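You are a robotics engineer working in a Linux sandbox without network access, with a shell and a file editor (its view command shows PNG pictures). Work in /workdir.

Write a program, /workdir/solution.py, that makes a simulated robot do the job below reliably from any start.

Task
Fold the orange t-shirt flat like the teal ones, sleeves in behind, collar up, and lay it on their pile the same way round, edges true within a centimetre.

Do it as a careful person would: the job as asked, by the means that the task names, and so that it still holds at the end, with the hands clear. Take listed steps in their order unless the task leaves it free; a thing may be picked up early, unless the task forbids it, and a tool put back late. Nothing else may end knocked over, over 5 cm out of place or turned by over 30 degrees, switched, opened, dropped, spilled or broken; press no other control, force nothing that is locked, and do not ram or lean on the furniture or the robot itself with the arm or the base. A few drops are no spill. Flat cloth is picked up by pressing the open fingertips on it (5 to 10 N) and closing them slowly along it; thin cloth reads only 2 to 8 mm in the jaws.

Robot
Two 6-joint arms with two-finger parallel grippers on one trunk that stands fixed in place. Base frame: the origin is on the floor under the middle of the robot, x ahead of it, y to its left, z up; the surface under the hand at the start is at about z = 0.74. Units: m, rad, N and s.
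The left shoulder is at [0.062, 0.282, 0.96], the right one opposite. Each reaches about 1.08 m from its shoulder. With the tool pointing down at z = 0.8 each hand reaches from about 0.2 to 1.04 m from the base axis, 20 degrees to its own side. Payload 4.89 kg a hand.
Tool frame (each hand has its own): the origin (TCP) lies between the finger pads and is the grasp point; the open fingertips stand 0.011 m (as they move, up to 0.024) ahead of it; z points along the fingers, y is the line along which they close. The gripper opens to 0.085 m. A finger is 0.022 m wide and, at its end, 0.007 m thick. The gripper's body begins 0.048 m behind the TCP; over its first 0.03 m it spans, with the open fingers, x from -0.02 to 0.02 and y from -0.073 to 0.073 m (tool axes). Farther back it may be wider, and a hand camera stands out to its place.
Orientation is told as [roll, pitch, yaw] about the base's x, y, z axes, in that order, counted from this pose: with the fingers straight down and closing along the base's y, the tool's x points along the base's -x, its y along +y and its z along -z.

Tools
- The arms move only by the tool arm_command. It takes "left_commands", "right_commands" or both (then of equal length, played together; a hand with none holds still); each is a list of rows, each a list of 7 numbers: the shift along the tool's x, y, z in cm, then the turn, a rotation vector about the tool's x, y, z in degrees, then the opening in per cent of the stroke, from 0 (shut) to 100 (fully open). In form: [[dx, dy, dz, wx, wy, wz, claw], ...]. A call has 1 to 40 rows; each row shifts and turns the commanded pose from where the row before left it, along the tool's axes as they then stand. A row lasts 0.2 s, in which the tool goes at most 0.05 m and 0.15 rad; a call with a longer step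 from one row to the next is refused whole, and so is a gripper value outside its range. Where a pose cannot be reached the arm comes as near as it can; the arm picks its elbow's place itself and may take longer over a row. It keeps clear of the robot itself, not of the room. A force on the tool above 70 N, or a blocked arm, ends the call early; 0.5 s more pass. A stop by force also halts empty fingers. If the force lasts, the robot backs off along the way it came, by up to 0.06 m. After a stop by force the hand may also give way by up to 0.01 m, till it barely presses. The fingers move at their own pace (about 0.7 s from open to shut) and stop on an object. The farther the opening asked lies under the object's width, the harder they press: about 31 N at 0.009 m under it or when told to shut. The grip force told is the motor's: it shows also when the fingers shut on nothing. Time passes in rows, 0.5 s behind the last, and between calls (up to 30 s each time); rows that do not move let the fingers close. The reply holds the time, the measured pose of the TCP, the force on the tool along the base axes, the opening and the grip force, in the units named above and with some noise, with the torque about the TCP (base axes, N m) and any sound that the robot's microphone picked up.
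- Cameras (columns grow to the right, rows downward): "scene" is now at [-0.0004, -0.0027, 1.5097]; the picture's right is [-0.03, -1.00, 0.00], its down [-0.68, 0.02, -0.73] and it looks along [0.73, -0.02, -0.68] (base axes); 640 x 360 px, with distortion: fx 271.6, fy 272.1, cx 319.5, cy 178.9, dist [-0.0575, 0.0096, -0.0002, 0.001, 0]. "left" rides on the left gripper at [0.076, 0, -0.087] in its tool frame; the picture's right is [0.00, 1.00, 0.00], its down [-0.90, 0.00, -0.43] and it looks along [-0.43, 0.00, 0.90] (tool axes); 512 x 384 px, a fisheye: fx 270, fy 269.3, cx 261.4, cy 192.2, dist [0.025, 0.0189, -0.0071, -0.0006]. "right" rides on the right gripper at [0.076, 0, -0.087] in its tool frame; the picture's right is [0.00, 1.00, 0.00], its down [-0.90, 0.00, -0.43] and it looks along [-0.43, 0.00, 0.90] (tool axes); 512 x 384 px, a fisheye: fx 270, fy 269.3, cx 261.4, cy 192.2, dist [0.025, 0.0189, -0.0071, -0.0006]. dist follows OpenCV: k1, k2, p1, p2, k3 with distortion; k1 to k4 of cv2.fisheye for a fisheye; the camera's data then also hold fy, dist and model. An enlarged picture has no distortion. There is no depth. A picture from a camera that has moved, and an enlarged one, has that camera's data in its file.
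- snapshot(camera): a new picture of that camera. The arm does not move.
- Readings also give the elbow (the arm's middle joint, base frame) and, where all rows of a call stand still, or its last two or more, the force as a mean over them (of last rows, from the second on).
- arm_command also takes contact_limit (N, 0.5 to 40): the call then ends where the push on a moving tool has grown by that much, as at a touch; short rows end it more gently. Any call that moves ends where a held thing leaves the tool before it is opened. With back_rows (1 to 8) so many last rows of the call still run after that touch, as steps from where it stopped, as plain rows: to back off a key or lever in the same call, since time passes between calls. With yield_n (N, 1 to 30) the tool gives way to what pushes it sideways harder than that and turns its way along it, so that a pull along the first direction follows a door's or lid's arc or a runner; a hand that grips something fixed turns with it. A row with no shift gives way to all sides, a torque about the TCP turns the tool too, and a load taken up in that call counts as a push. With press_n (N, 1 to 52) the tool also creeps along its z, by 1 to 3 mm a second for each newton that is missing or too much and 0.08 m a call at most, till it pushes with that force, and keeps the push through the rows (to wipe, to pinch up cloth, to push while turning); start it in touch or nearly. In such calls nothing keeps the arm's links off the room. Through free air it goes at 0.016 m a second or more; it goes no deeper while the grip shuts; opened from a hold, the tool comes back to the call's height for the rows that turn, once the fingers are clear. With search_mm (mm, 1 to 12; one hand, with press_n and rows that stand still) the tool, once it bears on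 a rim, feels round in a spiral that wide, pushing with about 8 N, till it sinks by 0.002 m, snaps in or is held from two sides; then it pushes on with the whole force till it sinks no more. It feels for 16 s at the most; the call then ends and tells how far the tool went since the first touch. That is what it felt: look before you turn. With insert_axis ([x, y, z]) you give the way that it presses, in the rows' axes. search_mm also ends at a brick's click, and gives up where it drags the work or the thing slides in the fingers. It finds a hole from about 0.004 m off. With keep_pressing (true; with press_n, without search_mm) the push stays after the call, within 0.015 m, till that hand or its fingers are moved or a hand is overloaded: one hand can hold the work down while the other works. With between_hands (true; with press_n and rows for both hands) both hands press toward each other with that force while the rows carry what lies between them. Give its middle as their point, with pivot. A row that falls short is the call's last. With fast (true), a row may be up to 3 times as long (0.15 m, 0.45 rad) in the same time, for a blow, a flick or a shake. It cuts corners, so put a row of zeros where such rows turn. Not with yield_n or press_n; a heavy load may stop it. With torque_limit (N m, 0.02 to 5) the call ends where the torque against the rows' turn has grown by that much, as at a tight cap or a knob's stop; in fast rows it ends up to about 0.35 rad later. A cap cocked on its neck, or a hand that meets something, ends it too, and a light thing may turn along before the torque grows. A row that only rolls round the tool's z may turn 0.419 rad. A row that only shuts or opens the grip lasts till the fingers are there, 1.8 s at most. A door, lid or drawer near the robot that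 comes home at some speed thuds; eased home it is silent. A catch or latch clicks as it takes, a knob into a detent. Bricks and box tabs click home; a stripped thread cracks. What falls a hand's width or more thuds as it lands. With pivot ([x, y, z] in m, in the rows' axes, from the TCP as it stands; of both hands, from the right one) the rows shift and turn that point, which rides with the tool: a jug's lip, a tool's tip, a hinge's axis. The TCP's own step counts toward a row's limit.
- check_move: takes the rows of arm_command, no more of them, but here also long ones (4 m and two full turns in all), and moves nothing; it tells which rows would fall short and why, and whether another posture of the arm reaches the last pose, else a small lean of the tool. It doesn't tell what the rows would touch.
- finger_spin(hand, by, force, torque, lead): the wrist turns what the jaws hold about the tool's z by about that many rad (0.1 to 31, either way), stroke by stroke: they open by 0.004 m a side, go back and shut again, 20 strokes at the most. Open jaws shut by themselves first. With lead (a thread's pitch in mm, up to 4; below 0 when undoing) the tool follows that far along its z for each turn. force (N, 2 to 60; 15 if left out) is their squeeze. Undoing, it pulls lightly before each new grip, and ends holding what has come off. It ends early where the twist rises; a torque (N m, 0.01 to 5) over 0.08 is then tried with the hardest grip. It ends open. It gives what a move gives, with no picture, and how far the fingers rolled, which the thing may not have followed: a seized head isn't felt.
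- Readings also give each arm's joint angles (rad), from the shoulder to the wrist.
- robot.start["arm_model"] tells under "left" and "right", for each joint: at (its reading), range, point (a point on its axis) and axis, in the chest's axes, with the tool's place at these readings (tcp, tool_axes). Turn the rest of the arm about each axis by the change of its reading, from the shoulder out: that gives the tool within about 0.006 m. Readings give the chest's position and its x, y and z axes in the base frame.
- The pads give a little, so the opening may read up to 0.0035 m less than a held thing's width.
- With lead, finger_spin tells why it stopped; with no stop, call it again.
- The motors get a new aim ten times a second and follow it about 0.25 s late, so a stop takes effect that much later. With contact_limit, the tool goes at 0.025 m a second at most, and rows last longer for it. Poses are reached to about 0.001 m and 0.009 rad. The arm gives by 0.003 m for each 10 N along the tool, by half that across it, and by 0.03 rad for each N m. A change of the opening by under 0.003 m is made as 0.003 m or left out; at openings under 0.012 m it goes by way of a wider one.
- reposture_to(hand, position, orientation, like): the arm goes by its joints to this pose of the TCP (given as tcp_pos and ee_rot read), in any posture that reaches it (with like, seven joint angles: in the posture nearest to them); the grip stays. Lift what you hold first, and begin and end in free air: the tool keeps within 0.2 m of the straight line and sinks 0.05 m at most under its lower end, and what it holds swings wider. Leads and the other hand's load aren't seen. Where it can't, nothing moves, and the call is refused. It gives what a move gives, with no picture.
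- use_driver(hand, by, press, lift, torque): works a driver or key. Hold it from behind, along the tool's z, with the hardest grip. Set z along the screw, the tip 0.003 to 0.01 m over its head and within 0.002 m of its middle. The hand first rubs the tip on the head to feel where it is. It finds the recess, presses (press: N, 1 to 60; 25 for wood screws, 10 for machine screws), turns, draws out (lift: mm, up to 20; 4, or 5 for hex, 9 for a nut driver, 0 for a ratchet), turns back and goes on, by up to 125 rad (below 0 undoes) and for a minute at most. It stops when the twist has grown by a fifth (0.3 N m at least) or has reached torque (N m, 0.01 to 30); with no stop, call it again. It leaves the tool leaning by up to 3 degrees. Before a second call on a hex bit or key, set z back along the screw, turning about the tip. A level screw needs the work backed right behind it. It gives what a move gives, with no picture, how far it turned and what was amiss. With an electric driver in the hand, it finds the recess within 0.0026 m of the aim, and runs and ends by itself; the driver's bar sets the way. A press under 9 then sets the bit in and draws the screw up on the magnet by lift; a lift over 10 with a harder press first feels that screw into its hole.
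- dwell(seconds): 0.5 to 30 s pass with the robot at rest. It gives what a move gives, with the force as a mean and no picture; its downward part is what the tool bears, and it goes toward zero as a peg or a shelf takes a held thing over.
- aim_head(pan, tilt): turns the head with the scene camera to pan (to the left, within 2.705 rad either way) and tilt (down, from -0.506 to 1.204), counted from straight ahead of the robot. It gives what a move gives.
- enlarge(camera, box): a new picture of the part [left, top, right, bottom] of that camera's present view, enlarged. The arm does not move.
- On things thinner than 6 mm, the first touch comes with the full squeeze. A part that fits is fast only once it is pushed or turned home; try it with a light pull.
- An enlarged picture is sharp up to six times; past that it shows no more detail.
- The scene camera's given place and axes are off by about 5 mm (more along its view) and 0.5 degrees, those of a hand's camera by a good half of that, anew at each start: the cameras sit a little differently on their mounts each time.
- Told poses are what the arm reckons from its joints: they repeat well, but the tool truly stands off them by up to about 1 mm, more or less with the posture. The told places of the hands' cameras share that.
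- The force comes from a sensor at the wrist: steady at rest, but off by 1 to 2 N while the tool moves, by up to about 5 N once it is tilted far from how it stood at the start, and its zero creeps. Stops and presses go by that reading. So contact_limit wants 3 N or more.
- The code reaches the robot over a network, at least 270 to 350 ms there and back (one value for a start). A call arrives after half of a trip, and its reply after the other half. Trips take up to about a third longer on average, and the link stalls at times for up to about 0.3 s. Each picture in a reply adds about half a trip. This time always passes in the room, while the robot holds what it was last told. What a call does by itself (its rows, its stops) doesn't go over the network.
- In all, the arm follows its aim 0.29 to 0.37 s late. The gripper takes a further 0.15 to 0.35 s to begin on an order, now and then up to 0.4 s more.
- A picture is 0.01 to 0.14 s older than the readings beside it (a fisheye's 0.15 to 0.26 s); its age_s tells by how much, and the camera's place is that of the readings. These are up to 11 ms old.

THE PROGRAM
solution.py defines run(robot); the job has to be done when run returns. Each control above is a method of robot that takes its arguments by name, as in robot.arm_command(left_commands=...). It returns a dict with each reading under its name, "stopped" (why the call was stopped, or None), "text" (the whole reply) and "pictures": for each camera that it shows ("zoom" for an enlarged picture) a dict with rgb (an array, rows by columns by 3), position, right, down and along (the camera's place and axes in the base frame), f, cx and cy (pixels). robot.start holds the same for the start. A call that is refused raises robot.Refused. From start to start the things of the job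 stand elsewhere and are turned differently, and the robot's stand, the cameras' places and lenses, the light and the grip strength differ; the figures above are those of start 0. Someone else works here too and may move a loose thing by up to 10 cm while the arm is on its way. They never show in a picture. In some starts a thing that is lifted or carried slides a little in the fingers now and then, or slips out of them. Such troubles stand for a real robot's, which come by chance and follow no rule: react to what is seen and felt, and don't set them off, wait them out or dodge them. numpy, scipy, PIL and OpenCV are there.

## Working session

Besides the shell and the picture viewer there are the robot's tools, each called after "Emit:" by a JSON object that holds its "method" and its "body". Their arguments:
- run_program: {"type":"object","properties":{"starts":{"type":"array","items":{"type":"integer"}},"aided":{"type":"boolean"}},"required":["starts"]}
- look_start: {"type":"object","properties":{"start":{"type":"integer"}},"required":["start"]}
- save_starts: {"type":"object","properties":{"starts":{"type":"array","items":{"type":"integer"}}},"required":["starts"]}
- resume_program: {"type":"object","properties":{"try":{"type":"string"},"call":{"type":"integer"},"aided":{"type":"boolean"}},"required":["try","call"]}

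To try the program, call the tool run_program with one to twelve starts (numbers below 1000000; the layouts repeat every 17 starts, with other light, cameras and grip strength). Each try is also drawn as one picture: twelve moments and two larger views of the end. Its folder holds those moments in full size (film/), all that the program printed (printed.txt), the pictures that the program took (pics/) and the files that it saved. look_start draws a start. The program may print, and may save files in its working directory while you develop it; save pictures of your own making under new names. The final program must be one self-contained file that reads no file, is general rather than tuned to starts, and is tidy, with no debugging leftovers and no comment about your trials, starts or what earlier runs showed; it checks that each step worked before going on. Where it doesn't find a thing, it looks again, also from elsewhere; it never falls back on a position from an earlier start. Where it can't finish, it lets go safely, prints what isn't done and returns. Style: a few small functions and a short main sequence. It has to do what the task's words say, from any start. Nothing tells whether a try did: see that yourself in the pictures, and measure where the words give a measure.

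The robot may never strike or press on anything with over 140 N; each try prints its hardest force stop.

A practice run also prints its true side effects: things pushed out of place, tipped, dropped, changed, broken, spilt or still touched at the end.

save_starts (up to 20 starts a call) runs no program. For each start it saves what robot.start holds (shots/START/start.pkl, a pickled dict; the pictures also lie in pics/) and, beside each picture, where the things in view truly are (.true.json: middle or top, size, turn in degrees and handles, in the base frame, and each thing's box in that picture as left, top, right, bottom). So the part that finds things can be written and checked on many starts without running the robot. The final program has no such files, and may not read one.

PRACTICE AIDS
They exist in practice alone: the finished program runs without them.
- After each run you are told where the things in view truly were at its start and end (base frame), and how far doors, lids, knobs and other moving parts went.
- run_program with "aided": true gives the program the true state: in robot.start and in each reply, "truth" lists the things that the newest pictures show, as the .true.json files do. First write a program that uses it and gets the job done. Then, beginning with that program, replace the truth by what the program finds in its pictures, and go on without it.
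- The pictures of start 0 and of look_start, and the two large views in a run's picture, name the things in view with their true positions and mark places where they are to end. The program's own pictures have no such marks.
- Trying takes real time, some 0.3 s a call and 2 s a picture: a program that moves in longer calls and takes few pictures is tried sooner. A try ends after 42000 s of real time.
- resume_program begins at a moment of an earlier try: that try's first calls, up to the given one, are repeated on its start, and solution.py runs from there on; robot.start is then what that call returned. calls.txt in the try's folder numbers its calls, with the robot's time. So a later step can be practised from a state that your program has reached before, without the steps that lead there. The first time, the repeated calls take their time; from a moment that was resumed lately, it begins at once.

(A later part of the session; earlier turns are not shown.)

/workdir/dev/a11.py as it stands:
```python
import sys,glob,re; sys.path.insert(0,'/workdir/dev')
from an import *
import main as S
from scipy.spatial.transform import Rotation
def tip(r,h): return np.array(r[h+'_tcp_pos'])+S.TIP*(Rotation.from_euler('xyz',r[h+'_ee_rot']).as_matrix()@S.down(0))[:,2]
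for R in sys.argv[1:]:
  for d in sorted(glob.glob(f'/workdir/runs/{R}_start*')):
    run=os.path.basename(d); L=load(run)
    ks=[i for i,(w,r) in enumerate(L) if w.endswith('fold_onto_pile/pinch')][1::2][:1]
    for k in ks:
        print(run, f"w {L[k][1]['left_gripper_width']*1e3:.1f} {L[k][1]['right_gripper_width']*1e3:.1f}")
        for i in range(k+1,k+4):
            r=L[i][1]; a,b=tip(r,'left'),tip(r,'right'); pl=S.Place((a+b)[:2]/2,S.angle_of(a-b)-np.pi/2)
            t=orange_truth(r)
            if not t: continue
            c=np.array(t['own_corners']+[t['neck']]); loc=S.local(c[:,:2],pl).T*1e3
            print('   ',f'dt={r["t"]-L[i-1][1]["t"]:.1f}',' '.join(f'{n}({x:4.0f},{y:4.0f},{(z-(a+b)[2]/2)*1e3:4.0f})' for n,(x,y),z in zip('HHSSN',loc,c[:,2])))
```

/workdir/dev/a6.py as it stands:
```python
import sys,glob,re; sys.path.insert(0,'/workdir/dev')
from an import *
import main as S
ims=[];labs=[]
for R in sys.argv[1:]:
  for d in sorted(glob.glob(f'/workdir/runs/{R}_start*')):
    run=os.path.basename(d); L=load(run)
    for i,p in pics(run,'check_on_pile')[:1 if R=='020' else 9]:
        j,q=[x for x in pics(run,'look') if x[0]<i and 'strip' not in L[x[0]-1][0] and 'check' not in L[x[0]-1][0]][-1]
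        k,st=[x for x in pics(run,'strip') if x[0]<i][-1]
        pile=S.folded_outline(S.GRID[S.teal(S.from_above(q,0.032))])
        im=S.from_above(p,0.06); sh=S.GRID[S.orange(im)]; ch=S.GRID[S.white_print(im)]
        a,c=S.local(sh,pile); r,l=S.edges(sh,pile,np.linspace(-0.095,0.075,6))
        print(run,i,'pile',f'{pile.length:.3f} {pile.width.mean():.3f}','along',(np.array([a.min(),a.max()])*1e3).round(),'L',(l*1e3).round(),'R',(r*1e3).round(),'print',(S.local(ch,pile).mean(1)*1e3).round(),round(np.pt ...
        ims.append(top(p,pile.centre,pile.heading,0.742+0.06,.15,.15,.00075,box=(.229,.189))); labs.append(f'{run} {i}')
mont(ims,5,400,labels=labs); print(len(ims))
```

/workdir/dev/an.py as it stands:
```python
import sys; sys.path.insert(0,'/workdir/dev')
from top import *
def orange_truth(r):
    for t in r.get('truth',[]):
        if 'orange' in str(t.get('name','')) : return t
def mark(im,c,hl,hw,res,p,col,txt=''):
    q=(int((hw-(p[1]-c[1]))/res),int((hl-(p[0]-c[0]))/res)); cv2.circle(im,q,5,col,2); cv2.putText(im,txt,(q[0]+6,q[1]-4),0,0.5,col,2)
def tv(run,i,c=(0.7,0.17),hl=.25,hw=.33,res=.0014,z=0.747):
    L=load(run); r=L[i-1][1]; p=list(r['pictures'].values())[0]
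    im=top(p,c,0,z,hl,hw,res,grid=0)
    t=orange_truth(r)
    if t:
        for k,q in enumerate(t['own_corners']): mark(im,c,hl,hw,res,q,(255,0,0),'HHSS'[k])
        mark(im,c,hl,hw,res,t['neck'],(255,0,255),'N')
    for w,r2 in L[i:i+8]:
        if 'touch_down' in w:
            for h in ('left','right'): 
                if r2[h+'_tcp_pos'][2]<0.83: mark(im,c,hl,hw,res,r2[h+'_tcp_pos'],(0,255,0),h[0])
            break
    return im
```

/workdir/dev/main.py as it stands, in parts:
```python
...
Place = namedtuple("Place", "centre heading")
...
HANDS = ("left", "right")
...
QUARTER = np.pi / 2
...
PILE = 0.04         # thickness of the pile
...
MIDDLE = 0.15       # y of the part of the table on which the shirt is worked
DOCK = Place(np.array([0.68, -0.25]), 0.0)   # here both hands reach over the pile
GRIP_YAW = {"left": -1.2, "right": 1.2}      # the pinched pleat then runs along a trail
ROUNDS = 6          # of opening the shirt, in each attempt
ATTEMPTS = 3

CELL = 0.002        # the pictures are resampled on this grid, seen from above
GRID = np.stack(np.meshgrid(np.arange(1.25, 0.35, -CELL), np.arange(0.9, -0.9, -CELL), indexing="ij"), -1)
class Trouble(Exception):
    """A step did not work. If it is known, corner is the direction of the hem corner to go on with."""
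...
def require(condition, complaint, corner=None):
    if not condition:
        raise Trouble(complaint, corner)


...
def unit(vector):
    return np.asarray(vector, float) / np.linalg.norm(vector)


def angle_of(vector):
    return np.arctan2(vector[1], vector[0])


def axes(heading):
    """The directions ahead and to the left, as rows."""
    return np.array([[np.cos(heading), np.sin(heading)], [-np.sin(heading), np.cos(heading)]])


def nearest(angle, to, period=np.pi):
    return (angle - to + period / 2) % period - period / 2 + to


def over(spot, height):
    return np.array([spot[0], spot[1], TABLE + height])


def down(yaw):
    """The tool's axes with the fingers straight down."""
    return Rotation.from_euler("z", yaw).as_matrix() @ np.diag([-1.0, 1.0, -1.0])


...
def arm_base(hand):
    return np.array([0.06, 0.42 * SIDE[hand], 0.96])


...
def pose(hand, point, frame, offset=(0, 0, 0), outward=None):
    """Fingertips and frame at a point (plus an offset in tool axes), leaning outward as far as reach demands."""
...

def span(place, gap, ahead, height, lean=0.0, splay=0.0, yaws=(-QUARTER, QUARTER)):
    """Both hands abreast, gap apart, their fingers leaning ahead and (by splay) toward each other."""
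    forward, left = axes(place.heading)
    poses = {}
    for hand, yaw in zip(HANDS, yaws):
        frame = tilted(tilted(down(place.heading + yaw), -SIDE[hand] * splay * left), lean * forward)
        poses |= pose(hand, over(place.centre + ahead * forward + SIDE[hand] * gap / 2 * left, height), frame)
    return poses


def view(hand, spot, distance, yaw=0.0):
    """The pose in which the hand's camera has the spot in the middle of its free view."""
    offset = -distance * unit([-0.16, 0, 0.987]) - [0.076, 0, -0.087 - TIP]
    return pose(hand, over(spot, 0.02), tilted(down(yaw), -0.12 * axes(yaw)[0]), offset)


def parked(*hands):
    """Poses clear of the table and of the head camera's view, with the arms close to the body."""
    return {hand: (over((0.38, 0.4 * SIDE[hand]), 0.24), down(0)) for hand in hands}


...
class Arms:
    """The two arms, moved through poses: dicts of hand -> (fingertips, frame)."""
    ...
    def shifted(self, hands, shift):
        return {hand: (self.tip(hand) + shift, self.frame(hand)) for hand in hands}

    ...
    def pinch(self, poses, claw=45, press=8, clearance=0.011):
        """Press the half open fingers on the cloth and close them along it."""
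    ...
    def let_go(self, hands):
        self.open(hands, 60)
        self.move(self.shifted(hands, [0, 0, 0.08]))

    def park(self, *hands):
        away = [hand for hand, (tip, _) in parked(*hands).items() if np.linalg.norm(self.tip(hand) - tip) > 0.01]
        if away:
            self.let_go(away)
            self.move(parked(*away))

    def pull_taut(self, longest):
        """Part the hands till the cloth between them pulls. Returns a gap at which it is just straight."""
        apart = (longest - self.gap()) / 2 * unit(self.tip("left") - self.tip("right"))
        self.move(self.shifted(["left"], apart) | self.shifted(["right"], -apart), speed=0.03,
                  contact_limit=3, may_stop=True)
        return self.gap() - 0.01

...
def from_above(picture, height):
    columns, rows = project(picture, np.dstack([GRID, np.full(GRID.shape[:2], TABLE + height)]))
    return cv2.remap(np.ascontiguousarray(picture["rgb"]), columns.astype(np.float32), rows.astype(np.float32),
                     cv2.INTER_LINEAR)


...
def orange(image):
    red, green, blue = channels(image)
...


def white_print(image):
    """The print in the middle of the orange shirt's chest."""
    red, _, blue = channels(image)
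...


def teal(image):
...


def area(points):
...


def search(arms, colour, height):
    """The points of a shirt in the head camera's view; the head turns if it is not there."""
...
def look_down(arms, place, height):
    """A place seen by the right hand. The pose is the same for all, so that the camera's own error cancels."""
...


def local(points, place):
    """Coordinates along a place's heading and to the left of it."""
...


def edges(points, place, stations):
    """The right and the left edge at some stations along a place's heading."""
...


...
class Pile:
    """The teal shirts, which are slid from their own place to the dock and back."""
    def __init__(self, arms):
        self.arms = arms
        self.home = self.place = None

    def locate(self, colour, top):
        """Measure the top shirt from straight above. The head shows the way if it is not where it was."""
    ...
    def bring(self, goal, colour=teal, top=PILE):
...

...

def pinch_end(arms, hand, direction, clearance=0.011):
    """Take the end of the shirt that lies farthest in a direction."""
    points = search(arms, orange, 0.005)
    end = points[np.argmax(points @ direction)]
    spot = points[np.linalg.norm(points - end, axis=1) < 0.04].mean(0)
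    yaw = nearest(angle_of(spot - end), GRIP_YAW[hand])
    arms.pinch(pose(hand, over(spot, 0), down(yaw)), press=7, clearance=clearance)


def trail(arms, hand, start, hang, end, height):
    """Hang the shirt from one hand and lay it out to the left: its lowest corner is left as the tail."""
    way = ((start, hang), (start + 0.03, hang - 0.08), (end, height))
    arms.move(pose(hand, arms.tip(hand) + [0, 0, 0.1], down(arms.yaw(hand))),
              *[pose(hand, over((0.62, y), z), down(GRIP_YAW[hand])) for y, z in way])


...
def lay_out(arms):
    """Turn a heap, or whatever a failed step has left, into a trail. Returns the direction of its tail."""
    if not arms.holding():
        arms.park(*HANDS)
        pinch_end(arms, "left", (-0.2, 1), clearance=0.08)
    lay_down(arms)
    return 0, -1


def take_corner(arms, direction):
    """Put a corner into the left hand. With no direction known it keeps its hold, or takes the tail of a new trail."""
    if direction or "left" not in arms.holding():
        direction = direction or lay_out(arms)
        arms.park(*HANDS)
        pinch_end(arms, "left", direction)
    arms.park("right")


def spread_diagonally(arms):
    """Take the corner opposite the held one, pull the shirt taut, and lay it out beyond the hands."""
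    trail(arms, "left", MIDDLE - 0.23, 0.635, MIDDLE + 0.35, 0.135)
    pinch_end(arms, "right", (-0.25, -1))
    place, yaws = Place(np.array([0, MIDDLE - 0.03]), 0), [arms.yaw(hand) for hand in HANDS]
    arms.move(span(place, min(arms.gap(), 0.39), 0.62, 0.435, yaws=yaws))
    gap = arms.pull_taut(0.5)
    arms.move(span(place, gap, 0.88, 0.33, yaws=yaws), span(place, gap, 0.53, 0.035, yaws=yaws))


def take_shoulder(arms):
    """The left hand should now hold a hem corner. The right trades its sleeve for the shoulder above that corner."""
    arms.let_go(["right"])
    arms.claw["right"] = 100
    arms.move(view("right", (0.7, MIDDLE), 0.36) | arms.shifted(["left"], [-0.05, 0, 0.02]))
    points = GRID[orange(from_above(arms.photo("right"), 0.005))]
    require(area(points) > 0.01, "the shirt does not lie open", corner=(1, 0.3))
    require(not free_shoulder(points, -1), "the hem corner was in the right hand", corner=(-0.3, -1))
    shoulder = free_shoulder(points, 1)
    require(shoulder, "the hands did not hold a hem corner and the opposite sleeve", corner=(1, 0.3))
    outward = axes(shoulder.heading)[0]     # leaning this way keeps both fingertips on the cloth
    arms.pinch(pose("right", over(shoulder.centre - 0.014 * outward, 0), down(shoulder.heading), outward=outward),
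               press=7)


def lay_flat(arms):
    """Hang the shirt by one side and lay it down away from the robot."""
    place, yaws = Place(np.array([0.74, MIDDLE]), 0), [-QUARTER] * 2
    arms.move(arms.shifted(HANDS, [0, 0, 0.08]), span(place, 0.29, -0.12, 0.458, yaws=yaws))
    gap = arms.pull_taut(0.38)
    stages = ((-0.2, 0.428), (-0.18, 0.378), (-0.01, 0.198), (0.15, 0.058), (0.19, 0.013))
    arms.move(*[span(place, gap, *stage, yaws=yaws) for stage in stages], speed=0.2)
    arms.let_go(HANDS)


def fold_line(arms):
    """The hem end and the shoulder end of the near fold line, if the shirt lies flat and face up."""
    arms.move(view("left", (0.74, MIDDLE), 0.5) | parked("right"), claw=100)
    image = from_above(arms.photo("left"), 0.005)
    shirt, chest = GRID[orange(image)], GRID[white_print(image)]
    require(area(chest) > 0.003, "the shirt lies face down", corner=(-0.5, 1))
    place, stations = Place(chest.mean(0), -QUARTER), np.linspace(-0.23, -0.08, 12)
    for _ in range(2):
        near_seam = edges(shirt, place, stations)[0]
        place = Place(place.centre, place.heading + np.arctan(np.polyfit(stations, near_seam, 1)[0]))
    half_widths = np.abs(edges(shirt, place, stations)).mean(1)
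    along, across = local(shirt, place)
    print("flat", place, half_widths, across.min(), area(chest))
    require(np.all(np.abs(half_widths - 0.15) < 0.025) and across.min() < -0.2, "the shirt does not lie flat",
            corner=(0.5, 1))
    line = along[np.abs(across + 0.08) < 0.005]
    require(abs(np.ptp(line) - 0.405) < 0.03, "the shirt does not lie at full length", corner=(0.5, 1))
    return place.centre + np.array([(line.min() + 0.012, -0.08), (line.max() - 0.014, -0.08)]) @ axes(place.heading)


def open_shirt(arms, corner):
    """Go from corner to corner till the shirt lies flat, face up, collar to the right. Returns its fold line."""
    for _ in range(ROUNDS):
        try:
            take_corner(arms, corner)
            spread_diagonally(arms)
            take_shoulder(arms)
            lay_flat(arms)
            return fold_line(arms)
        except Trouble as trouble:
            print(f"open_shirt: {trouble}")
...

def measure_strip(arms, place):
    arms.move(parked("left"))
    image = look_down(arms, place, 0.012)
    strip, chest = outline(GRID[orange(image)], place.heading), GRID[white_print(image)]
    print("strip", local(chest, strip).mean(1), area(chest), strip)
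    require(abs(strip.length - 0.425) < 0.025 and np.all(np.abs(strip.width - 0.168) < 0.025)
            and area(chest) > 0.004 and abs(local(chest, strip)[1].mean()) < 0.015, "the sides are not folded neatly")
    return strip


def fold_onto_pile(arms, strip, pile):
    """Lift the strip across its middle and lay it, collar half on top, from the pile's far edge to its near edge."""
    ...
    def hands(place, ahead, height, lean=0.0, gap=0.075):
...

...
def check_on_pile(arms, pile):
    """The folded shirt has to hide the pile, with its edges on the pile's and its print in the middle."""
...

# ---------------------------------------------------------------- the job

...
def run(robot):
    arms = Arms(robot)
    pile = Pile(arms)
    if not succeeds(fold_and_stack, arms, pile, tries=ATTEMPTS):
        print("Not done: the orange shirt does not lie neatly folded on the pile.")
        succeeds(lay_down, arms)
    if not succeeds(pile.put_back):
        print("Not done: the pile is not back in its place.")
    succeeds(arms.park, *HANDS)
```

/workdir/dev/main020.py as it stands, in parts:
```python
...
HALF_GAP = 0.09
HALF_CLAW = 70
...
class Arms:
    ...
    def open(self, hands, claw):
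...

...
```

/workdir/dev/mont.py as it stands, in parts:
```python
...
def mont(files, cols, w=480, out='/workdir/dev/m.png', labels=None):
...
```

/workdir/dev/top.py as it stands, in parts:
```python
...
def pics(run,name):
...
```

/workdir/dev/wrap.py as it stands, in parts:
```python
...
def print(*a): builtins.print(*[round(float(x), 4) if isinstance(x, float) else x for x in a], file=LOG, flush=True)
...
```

```bash
cd /workdir; grep -n -A32 "^def fold_onto_pile" dev/main020.py; grep -n -A26 "^def fold_onto_pile" dev/main022.py; python3 dev/a11.py 020 021 | head -60; ls runs | cut -c1-3 | uniq -c | tr '\n' ' '
```

```text
433:def fold_onto_pile(arms, strip, pile):
434-    """Lift the strip across its middle and lay it, collar half on top, from the pile's far edge to its near edge."""
435-    fold = Place(strip.centre + (strip.length / 2 - 0.228) * axes(strip.heading)[0], strip.heading)
436-
437-    def hands(place, ahead, height, lean=0.0, gap=HALF_GAP + 0.006):
438-        return span(place, gap, ahead, height, lean, splay=0.28)
439-
440-    arms.move(hands(fold, 0, 0.14, gap=0.2), claw=HALF_CLAW)
441-    arms.pinch(hands(fold, 0, 0, gap=HALF_GAP), claw=HALF_CLAW, press=9)
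442-    arms.move(*[hands(fold, *stage) for stage in ((0.01, 0.02), (0.11, 0.11), (0.16, 0.19), (0.16, 0.29))], speed=0.2)
443-    start, end = fold.centre + 0.16 * axes(fold.heading)[0], pile.centre + 0.125 * axes(pile.heading)[0]
444-    arms.move(*[hands(Place(start + share * (end - start), fold.heading + share * (pile.heading - fold.heading)), 0, 0.29)
445-                for share in (1 / 3, 2 / 3, 1)], speed=0.15)
446-    arms.photo("right"); arms.close_up([300, 40, 500, 240])
447-    way = ((0.12, 0.225, 0), (0.01, 0.112, 0.35), (-0.095, 0.018, 0.65))
448-    arms.move(*[hands(pile, ahead, PILE + height, lean) for ahead, height, lean in way], speed=0.15)
449-    arms.open(HANDS, 22)
450-    arms.move(hands(pile, -0.135, PILE + 0.04, 0.65), hands(pile, -0.16, PILE + 0.12, 0.65, gap=0.2), speed=0.2)
451-
452-
453-def check_on_pile(arms, pile):
454-    arms.move(view("right", pile.centre, 0.36) | aside("left"), claw=100)
455-    shirt, paw = (GRID[mask] for mask in orange(from_above(arms.photo("right"), PILE + 0.018)))
456-    along, across = local(shirt, pile)
457-    print("packet", outline(shirt, pile.heading), along.min(), along.max(), across.min(), across.max(), area(paw))
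458-
459-
460-# ---------------------------------------------------------------- the pile
461-
462-def look_at_pile(arms, spot):
463-    arms.move(view("right", spot, 0.34), claw=100)
464-    pile = pile_outline(arms.photo("right"))
465-    print("pile", pile)
530:def fold_onto_pile(arms, strip, pile):
531-    """Lift the strip across its middle and lay it, collar half on top, from the pile's far edge to its near edge."""
532-    fold = Place(strip.centre + (strip.length / 2 - 0.225) * axes(strip.heading)[0], strip.heading)
533-
534-    def hands(place, ahead, height, lean=0.0, gap=0.075):
535-        return span(place, gap, ahead, height, lean, splay=0.28)
536-
537-    arms.move(hands(fold, 0, 0.16, gap=0.24), claw=60)
538-    arms.pinch(hands(fold, 0, 0, gap=0.07), claw=60, press=9)
539-    arms.move(*[hands(fold, *stage) for stage in ((0.01, 0.02), (0.11, 0.11), (0.16, 0.19), (0.16, 0.29))], speed=0.2)
540-    start, end = fold.centre + 0.16 * axes(fold.heading)[0], pile.centre + 0.125 * axes(pile.heading)[0]
541-    places = [Place(start + share * (end - start), fold.heading + share * (pile.heading - fold.heading))
542-              for share in (1 / 3, 2 / 3, 1)]
543-    arms.move(*[hands(place, 0, 0.29) for place in places], speed=0.15)
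544-    stages = ((0.12, 0.225, 0), (0.01, 0.112, 0.35), (-0.095, 0.018, 0.65))
545-    arms.move(*[hands(pile, ahead, PILE + height, lean) for ahead, height, lean in stages], speed=0.15)
546-    arms.open(HANDS, 22)
547-    arms.move(hands(pile, -0.135, PILE + 0.04, 0.65), hands(pile, -0.16, PILE + 0.12, 0.65, gap=0.2), speed=0.2)
548-
549-
550-def check_on_pile(arms, pile):
551-    """The folded shirt has to hide the pile, with its edges on the pile's and its print in the middle."""
552-    arms.move(parked("left"))
553-    image = look_down(arms, pile, PILE + 0.014)
554-    shirt, chest = GRID[orange(image)], GRID[white_print(image)]
555-    bare = GRID[teal(image) & (np.linalg.norm(GRID - pile.centre, axis=2) < 0.25)]
556-    require(area(chest) > 0.004 and area(bare) < 0.003, "the shirt does not cover the pile face up")
020_start17 w 5.7 7.6
    dt=3.3 H(   6,  45,-181) H(  -9, -45,-169) S(  23,  34,-166) S(  -4, -47,-127) N(  27,   7,-208)
    dt=3.9 H(   4,  26,-183) H( -20, -46,-167) S(  15,  17,-167) S( -13, -49,-123) N(   0,   3,-205)
      1 002       4 003      12 004       1 005       1 006       1 007       1 008       1 009       1 010       1 011       1 012       1 013       1 014       1 015       1 016       1 017       1 018       8 019      12 020      10 021      12 022      12 023 Traceback (most recent call last):
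  File "/workdir/dev/a11.py", line 13, in <module>
    r=L[i][1]; a,b=tip(r,'left'),tip(r,'right'); pl=S.Place((a+b)[:2]/2,S.angle_of(a-b)-np.pi/2)
                   ~~~^^^^^^^^^^
  File "/workdir/dev/a11.py", line 5, in tip
    def tip(r,h): return np.array(r[h+'_tcp_pos'])+S.TIP*(Rotation.from_euler('xyz',r[h+'_ee_rot']).as_matrix()@S.down(0))[:,2]
                                  ~^^^^^^^^^^^^^^
KeyError: 'left_tcp_pos'
```

```bash
cd /workdir; grep -n "HALF_GAP\b.*=\|HALF_CLAW.*=" dev/main020.py | head -4; python3 - <<'E'
p='dev/a11.py'; s=open(p).read()
s=s.replace("for i in range(k+1,k+4):","for i in [j for j in range(k+1,k+8) if 'left_tcp_pos' in L[j][1] and L[j][0].startswith('arm')][:3][::2]:").replace("f'dt={r[\"t\"]-L[i-1][1][\"t\"]:.1f}',","")
open(p,'w').write(s)
E
python3 dev/a11.py 020 019; for r in runs/019*; do echo $r $(grep -m1 -i variant $r/log.txt); done;  for r in runs/020*; do echo $r $(grep -m1 -i variant $r/log.txt); done; cat runs/019_start12/calls.txt | head -20; ls runs/019_start12
```

```text
26:HALF_GAP = 0.09
27:HALF_CLAW = 70
441:    arms.pinch(hands(fold, 0, 0, gap=HALF_GAP), claw=HALF_CLAW, press=9)
020_start17 w 5.7 7.6
    H(   6,  45,-181) H(  -9, -45,-169) S(  23,  34,-166) S(  -4, -47,-127) N(  27,   7,-208)
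    H( 149,  46,  -9) H( 135, -46,  -6) S( 170,  24, -11) S( 106, -50,   4) N( 209,   6, -18)
020_start18 w 6.7 7.6
    H(   1,  55,-181) H(   3, -40,-177) S(  13,  33,-164) S(   4, -44,-132) N(  37,  -1,-206)
    H( 157,  53, -14) H( 157, -49,  -8) S( 169,  23, -14) S( 116, -34, -11) N( 205,   4, -16)
020_start21 w 8.0 6.9
    H(  -3,  59,-177) H( -13, -29,-160) S(  16,  53,-145) S(  -8, -48,-110) N(  28,  13,-192)
    H( 159,  49, -15) H( 105, -39,   3) S( 152,  44,   2) S(  98, -45,  -6) N( 189,  16, -17)
020_start24 w 6.6 7.0
    H(  -5,  50,-171) H(  -5, -56,-169) S(  20,  48,-143) S(   1, -43,-125) N(  37,  15,-194)
    H( 139,  38, -17) H( 133, -66,  -3) S( 151,  37,  -1) S( 111, -43,   2) N( 190,  13, -17)
020_start27 w 6.7 5.9
    H(   4,  47,-178) H(  -4, -53,-182) S(  23,  34,-169) S(  -4, -21,-143) N(  36, -10,-202)
    H( 142,  38, -10) H( 140, -58,  -8) S( 165,  31, -16) S( 128, -19,  -4) N( 198,  -3, -16)
020_start33 w 7.6 6.8
    H(  11,  75,-181) H( -10, -33,-166) S(  15,  25,-163) S(  -0, -42,-118) N(  35,  20,-193)
    H( 168,  60, -15) H( 140, -43, -13) S( 163,  17, -18) S( 111, -41, -10) N( 190,  22, -17)
runs/019_start0
runs/019_start1
runs/019_start10
runs/019_start11
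runs/019_start12
runs/019_start16
runs/019_start2
runs/019_start7
runs/020_start17 variant 0.07 60
runs/020_start18 variant 0.095 60
runs/020_start19 variant 0.12 60
runs/020_start21 variant 0.07 85
runs/020_start22 variant 0.095 85
runs/020_start24 variant 0.12 85
runs/020_start26 variant 0.07 60
runs/020_start27 variant 0.095 60
runs/020_start29 variant 0.12 60
runs/020_start30 variant 0.07 85
runs/020_start31 variant 0.095 85
runs/020_start33 variant 0.12 85
1 2.6 s arm_command
2 4.0 s aim_head
3 4.3 s snapshot
4 7.5 s arm_command
5 7.8 s snapshot
6 10.2 s arm_command
7 12.3 s arm_command
8 13.8 s arm_command
9 15.6 s arm_command
10 15.8 s snapshot
11 17.7 s arm_command
12 18.0 s snapshot
13 19.9 s arm_command
14 20.2 s snapshot
15 21.9 s arm_command
16 23.5 s arm_command
17 23.7 s snapshot
calls.txt
film
film.png
h005.png
h017.png
log.pkl
log.txt
pics
printed.txt
solution.py
```

```bash
cd /workdir; python3 dev/a6.py 020 022 2>&1 | cut -c1-220
```

```text
020_start17 72 pile 0.212 0.173 along [-112.  114.] L [85. 81. 83. 85. 83. 79.] R [ -83.  -85.  -91.  -99. -101. -103.] print [-23.   3.] 100
020_start18 72 pile 0.213 0.174 along [-114.  115.] L [85. 86. 88. 91. 96. 95.] R [ -86.  -85.  -90.  -95. -100. -103.] print [-37.   4.] 98
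020_start21 72 pile 0.216 0.177 along [-130.  102.] L [89. 87. 91. 92. 90. 84.] R [-79. -83. -85. -90. -92. -94.] print [-46.   8.] 100
020_start24 72 pile 0.211 0.171 along [-117.  105.] L [78. 78. 82. 84. 83. 81.] R [ -84.  -90.  -92. -104. -101.  -99.] print [-33.   1.] 96
020_start27 72 pile 0.214 0.174 along [-117.  109.] L [ 85.  83.  91.  98. 100.  98.] R [ -81.  -85.  -93.  -98. -102. -102.] print [-37.  -2.] 98
020_start33 72 pile 0.216 0.175 along [-128.  104.] L [79. 80. 84. 91. 93. 91.] R [ -89.  -92. -100. -103. -107. -109.] print [-48.   3.] 100
022_start42 78 pile 0.214 0.174 along [-111.  111.] L [ 93.  93.  95.  98. 102.  96.] R [-83. -85. -89. -96. -98. -98.] print [-33.   6.] 100
022_start43 107 pile 0.212 0.173 along [-113.  117.] L [97. 94. 95. 94. 87. 79.] R [ -85.  -86.  -91. -104. -100.  -97.] print [-33.  11.] 96
022_start46 78 pile 0.217 0.177 along [-112.  115.] L [ 96.  95.  99. 105. 110. 102.] R [ -84.  -85.  -93. -101. -102.  -96.] print [-36.   9.] 100
022_start51 107 pile 0.210 0.171 along [-109.  116.] L [97. 92. 94. 96. 94. 85.] R [ -81.  -84.  -94. -100.  -96.  -99.] print [-25.  17.] 96
10
```

View /workdir/dev/m.png

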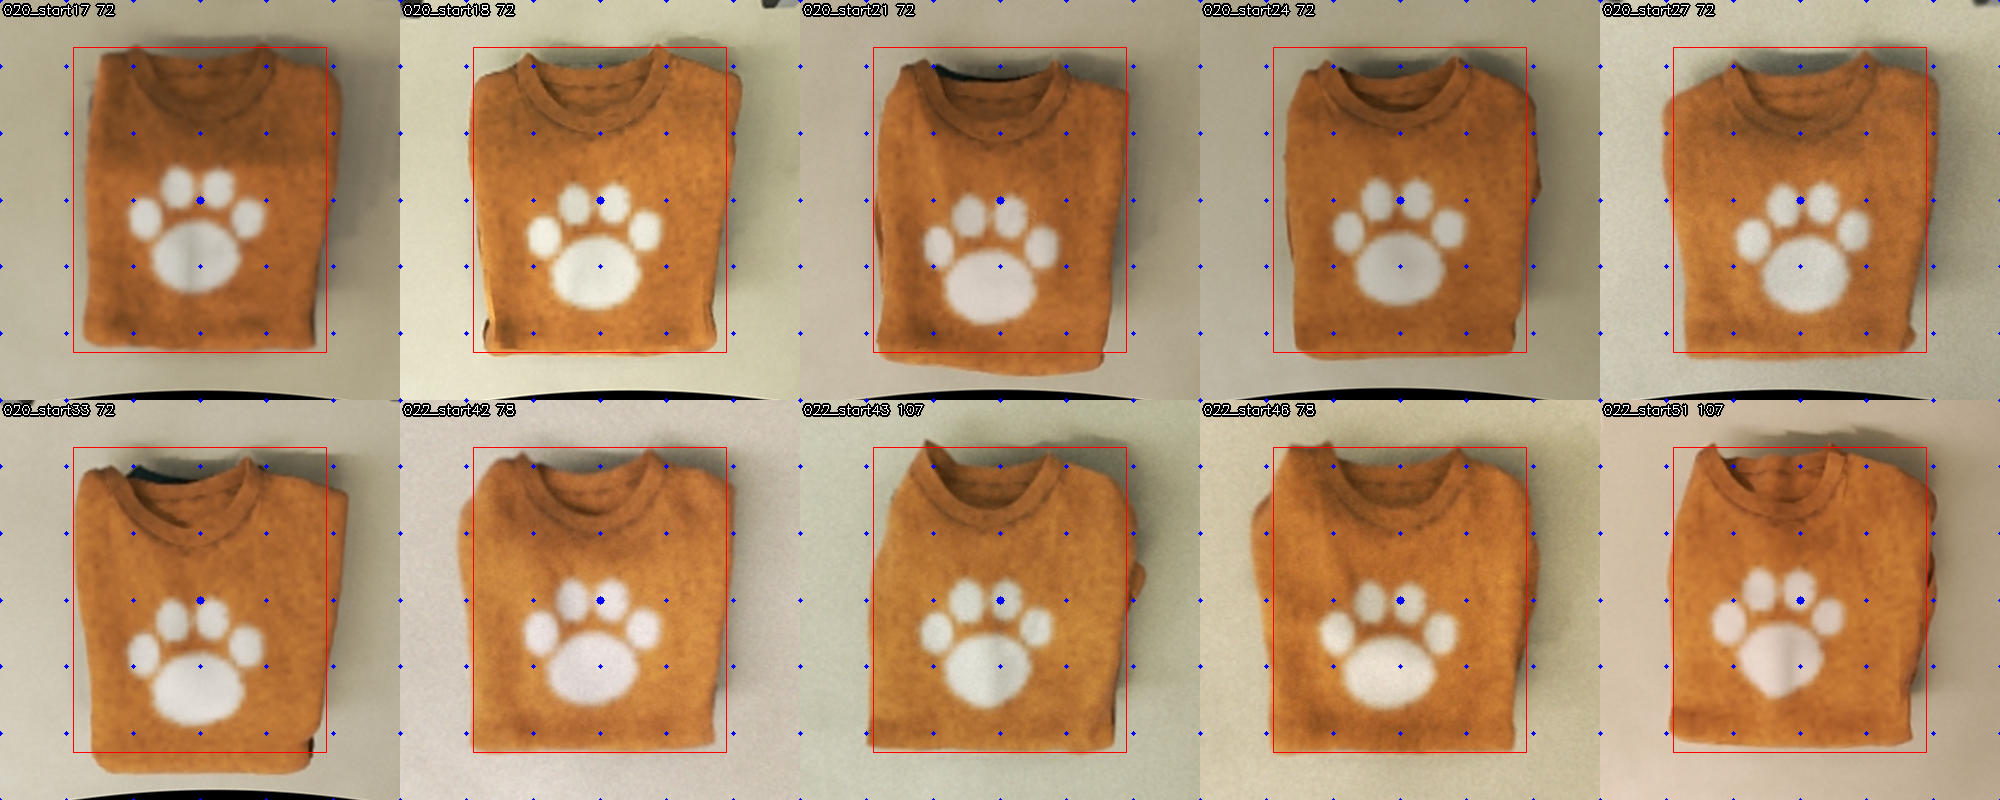

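```bash
cd /workdir; cp dev/main.py dev/main023.py; python3 - <<'E'
p='dev/main.py'; s=open(p).read()
def rep(old,new):
    global s
    assert s.count(old)==1,(s.count(old),old)
    s=s.replace(old,new)
def cut(a,b,new):
    global s
    i=s.index(a); j=s.index(b,i); s=s[:i]+new+s[j:]
rep('''ROUNDS = 6          # of opening the shirt, in each attempt
ATTEMPTS = 3
''','''ROUNDS = 5          # of opening the shirt, in each attempt
ATTEMPTS = 6
PATIENCE = 900      # seconds after which no further attempt is begun
''')
rep("yaws=(-QUARTER, QUARTER)):","yaws=(-QUARTER, -QUARTER)):")
rep('''        self.home = self.place = None
''','''        self.home = self.place = None
        self.covered = False
''')
cut('def pinch_end(','def trail(','''def far_end(arms, direction):
    """A place just inside the end of the shirt that lies farthest in a direction, heading inward."""
    points = search(arms, orange, 0.005)
    end = points[np.argmax(points @ direction)]
    spot = points[np.linalg.norm(points - end, axis=1) < 0.04].mean(0)
    return Place(spot, angle_of(spot - end))


def take(arms, hand, place, clearance=0.011):
    frame = down(nearest(place.heading, GRIP_YAW[hand]))
    arms.pinch(pose(hand, over(place.centre, 0), frame), press=7, clearance=clearance)


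''')
rep('''        pinch_end(arms, "left", (-0.2, 1), clearance=0.08)
''','''        end = far_end(arms, (-0.2, 1))
        take(arms, "left" if end.centre[1] > -0.08 else "right", end, clearance=0.08)
''')
rep('''        pinch_end(arms, "left", direction)
''','''        take(arms, "left", far_end(arms, direction))
''')
rep('''    pinch_end(arms, "right", (-0.25, -1))
''','''    take(arms, "right", far_end(arms, (-0.25, -1)))
''')
rep('''span(place, gap, 0.53, 0.035, yaws=yaws))
''','''span(place, gap, 0.53, 0.035, yaws=yaws))
    require(gap > 0.41, "the hands did not hold opposite corners", corner=(1, 0.1))
''')
rep('''"the shirt does not lie open", corner=(1, 0.3))''','''"the shirt does not lie open", corner=(1, 0.1))''')
cut('def lay_flat(','def measure_strip(','''def lay_flat(arms):
    """Hang the shirt by one side and lay it down away from the robot."""
    place = Place(np.array([0.74, MIDDLE]), 0)
    arms.move(arms.shifted(HANDS, [0, 0, 0.08]), span(place, 0.29, -0.12, 0.458))
    gap = arms.pull_taut(0.38)
    stages = ((-0.2, 0.428), (-0.18, 0.378), (-0.01, 0.198), (0.15, 0.058), (0.19, 0.013))
    arms.move(*[span(place, gap, *stage) for stage in stages], speed=0.2)
    arms.let_go(HANDS)


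def grip_line(arms):
    """Where to take the laid shirt: along its near fold line if it is flat and face up, else along its near seam.

    Returns the line's middle, its length, and whether the shirt is ready to be folded.
    """
    arms.move(view("left", (0.74, MIDDLE), 0.5) | parked("right"), claw=100)
    image = from_above(arms.photo("left"), 0.005)
    shirt, chest = GRID[orange(image)], GRID[white_print(image)]
    require(area(shirt) > 0.09, "the shirt does not lie spread out", corner=(0.5, 1))
    seam, stations = Place(shirt.mean(0), -QUARTER), np.linspace(-0.175, -0.03, 12)
    for _ in range(2):
        slope, offset = np.polyfit(stations, edges(shirt, seam, stations)[0], 1)
        seam = Place(seam.centre + offset * axes(seam.heading)[1], seam.heading + np.arctan(slope))
    along, across = local(shirt, seam)
    middle = local(chest, seam)[1].mean() if area(chest) > 0.003 else 0
    ready = np.all(np.abs(np.abs(edges(shirt, seam, stations).mean(1) - middle) - 0.15) < 0.025)
    inset = middle - 0.08 if ready else 0.018
    line = along[np.abs(across - inset) < 0.005]
    print("flat", seam, middle, edges(shirt, seam, stations).mean(1), across.min(), np.ptp(line), area(shirt), ready)
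    require(across.min() < -0.05 and abs(np.ptp(line) - (0.405 if ready else 0.385)) < 0.035,
            "the near side does not lie straight with its sleeve spread", corner=(0.5, 1))
    centre = seam.centre + np.array([(line.min() + line.max()) / 2 - 0.001, inset]) @ axes(seam.heading)
    return Place(centre, seam.heading + QUARTER), np.ptp(line) - 0.026, ready


def open_shirt(arms, corner):
    """Go from corner to corner till the shirt lies flat, face up, collar to the right, and pinch its fold line."""
    for _ in range(ROUNDS):
        try:
            take_corner(arms, corner)
            spread_diagonally(arms)
            take_shoulder(arms)
            for _ in range(4):      # each further lay turns the shirt over and smooths it
                lay_flat(arms)
                line, gap, ready = grip_line(arms)
                arms.pinch(span(line, gap, 0, 0), press=9)
                if ready:
                    return line, gap
            raise Trouble("the shirt does not come to lie flat and face up")
        except Trouble as trouble:
            print(f"open_shirt: {trouble}")
            corner = trouble.corner
    raise Trouble("the shirt does not come open")


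# ---------------------------------------------------------------- folding

def fold_sides(arms, line, gap):
    """Lift the shirt by one fold line, so that this side falls behind, and lay it down over its other side."""
    arms.move(*[span(line, gap, *stage) for stage in ((0, 0.06), (0.02, 0.25), (0.02, 0.39))])
    gap = arms.pull_taut(gap + 0.05)
    place = Place(np.array([0.705, MIDDLE + 0.04]), np.pi / 4)
    arms.move(span(place, gap, -0.1, 0.36))
    stages = ((-0.08, 0.331), (0.085, 0.166), (0.016, 0.129, 0.15), (-0.046, 0.061, 0.35), (-0.086, 0.014, 0.5))
    arms.move(*[span(place, gap, *stage) for stage in stages], speed=0.15)
    arms.open(HANDS, 20)
    arms.move(span(place, gap, -0.121, 0.035, 0.5), span(place, gap, -0.138, 0.12, 0.5), speed=0.2)
    return Place(place.centre, place.heading - QUARTER)


''')
cut('    def hands(place, ahead, height, lean=0.0, gap=0.075):','def check_on_pile(','''    def hands(place, ahead, height, lean=0.0, gap=HALF_GAP + 0.005):
        return span(place, gap, ahead, height, lean, splay=0.28, yaws=(-QUARTER, QUARTER))

    arms.move(hands(fold, 0, 0.16, gap=0.24), claw=HALF_CLAW)
    arms.pinch(hands(fold, 0, 0, gap=HALF_GAP), claw=HALF_CLAW, press=9)
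    stages = ((0.01, 0.02), (0.11, 0.11), (0.16, 0.19), (0.16, 0.29, 0.14 * EVEN))
    arms.move(*[hands(fold, *stage) for stage in stages], speed=0.2)
    start, end = fold.centre + 0.16 * axes(fold.heading)[0], goal.centre + 0.125 * axes(goal.heading)[0]
    arms.move(*[hands(Place(start + share * (end - start), fold.heading + share * (goal.heading - fold.heading)),
                      0, 0.29, (0.14 + 0.3 * share) * EVEN) for share in (1 / 3, 2 / 3, 1)], speed=0.15)
    stages = ((0.12, 0.225, 0.35 * EVEN), (0.01, 0.112, 0.35), (-0.095, 0.018, 0.65))
    arms.move(*[hands(goal, ahead, PILE + height, lean) for ahead, height, lean in stages], speed=0.15)
    arms.open(HANDS, 22)
    arms.move(hands(goal, -0.135, PILE + 0.04, 0.65), hands(goal, -0.16, PILE + 0.12, 0.65, gap=0.2), speed=0.2)


''')
cut('def check_on_pile(','    along, across = local(shirt, pile)','''def check_on_pile(arms, stack):
    """The folded shirt has to hide the pile, with its edges on the pile's and its print in the middle."""
    pile = stack.place
    arms.move(parked("left"))
    image = look_down(arms, pile, PILE + 0.02)
    shirt, chest = GRID[orange(image)], GRID[white_print(image)]
    bare = GRID[teal(image) & (np.linalg.norm(GRID - pile.centre, axis=2) < 0.25)]
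    stack.covered = area(chest) > 0.004 and area(bare) < 0.005
    require(stack.covered, "the shirt does not cover the pile face up")
''')
cut('# ---------------------------------------------------------------- the job','@@@' if 0 else '    if not succeeds(pile.put_back):','''def take_off(arms, pile):
    """Pinch a badly laid shirt below its collar, where it is too thick for the fingers to catch the pile."""
    pile.covered = False
    arms.park("right")
    spot = pile.place.centre + 0.045 * axes(pile.place.heading)[0]
    outward = unit(spot - arm_base("left")[:2])
    arms.pinch(pose("left", over(spot, PILE + 0.02), down(angle_of(outward))), claw=35, press=6, clearance=0.025)


# ---------------------------------------------------------------- the job

def fold_and_stack(arms, pile):
    if pile.covered:
        take_off(arms, pile)
    tail = lay_out(arms)
    pile.bring(DOCK)
    strip = measure_strip(arms, fold_sides(arms, *open_shirt(arms, tail)))
    pile.bring(DOCK)
    fold_onto_pile(arms, strip, pile.place)
    check_on_pile(arms, pile)


def succeeds(step, *arguments):
    try:
        step(*arguments)
        return True
    except Trouble as trouble:
        print(f"{step.__name__}: {trouble}")
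        return False


def run(robot):
    arms = Arms(robot)
    pile = Pile(arms)
    if not any(succeeds(fold_and_stack, arms, pile) for _ in range(ATTEMPTS) if arms.state["t"] < PATIENCE):
        print("Not done: the orange shirt does not lie neatly folded on the pile.")
        succeeds(lay_down, arms)
''')
rep("    if not succeeds(pile.put_back):","    if not any(succeeds(pile.put_back) for _ in range(2)):")
rep("CELL = 0.002 ","HALF_GAP, HALF_CLAW, EVEN = 0.11, 60, 1\nCELL = 0.002 ")
open(p,'w').write(s)
E
cat > /tmp/t1.py <<'E'
import sys,glob; sys.path.insert(0,'/workdir/dev')
from an import *
import main as S
np.set_printoptions(precision=3,suppress=True)
S.print=lambda *a: print('   ',*[round(float(x),3) if isinstance(x,float) else x for x in a[2:]],end=' ')
class A:
    def move(s,*a,**k): pass
    def photo(s,c): return s.p
ims=[];labs=[]
for R in ('022','023'):
  for d in sorted(glob.glob(f'/workdir/runs/{R}_start*')):
    run=os.path.basename(d)
    for i,p in pics(run,'fold_line'):
        a=A(); a.p=p; print(run,i,end=' ')
        im=tv(run,i,c=(0.74,0.15),hl=.32,hw=.33,res=.0016)
        try:
            line,gap,ready=S.grip_line(a); print(line.centre,round(line.heading,3),round(gap,3))
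            for sd in (1,-1): mark(im,(0.74,0.15),.32,.33,.0016,line.centre+sd*gap/2*S.axes(line.heading)[1],(0,0,255) if not ready else (255,255,0))
        except S.Trouble as t: print(t)
        ims.append(im); labs.append(f'{run[9:]} {i}')
mont(ims,6,320,labels=labs)
E
python3 /tmp/t1.py
```

```text
022_start42 52     0.147 [-0.     0.294] -0.098 0.398 0.125 True [0.719 0.148] 0.017 0.372
022_start43 81     0.14 [-0.     0.326] -0.01 0.372 0.117 False the near side does not lie straight with its sleeve spread
022_start44 52 the shirt does not lie spread out
022_start45 59 the shirt does not lie spread out
022_start45 100     0.122 [-0.     0.244] -0.015 0.374 0.107 False the near side does not lie straight with its sleeve spread
022_start46 52     0.14 [-0.     0.301] -0.098 0.404 0.128 True [0.714 0.137] -0.016 0.378
022_start46 119 the shirt does not lie spread out
022_start47 52     0.127 [-0.     0.257] -0.008 0.392 0.104 True the near side does not lie straight with its sleeve spread
022_start47 93     0.253 [0.    0.329] -0.003 0.294 0.105 False the near side does not lie straight with its sleeve spread
022_start48 82 the shirt does not lie spread out
022_start50 54 the shirt does not lie spread out
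022_start50 95 the shirt does not lie spread out
022_start51 81     0.134 [-0.     0.323] -0.007 0.395 0.112 False the near side does not lie straight with its sleeve spread
022_start52 59     0.131 [0.    0.323] -0.012 0.384 0.112 False the near side does not lie straight with its sleeve spread
022_start52 100     0.135 [0.    0.271] -0.008 0.399 0.113 True the near side does not lie straight with its sleeve spread
022_start53 81     0.133 [-0.     0.317] -0.009 0.384 0.111 False the near side does not lie straight with its sleeve spread
023_start54 53     0.149 [0.    0.305] -0.097 0.4 0.131 True [0.716 0.127] 0.011 0.374
023_start55 71     0 [-0.     0.282] -0.065 0.353 0.118 False [0.662 0.142] -0.18 0.327
023_start55 119     0 [-0.     0.295] -0.084 0.379 0.127 False [0.661 0.148] -0.055 0.353
023_start57 53     0.154 [0.  0.3] -0.094 0.398 0.129 True [0.714 0.128] -0.013 0.372
023_start58 72     0 [0.    0.282] -0.081 0.378 0.121 False [0.663 0.14 ] -0.062 0.352
023_start58 101 the shirt does not lie spread out
023_start58 130     0.166 [-0.     0.291] -0.067 0.368 0.115 False [0.667 0.135] -0.179 0.342
023_start59 91     0.149 [0.    0.291] -0.091 0.396 0.123 True [0.724 0.15 ] -0.105 0.37
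023_start60 53     0.144 [-0.     0.293] -0.092 0.402 0.123 True [0.722 0.156] -0.044 0.376
023_start61 53     0.144 [0.    0.298] -0.098 0.396 0.128 True [0.721 0.137] -0.031 0.37
023_start63 53     0.145 [-0.     0.293] -0.101 0.4 0.124 True [0.723 0.159] -0.014 0.374
023_start64 53     0.145 [-0.     0.291] -0.092 0.398 0.125 True [0.718 0.15 ] -0.015 0.372
```

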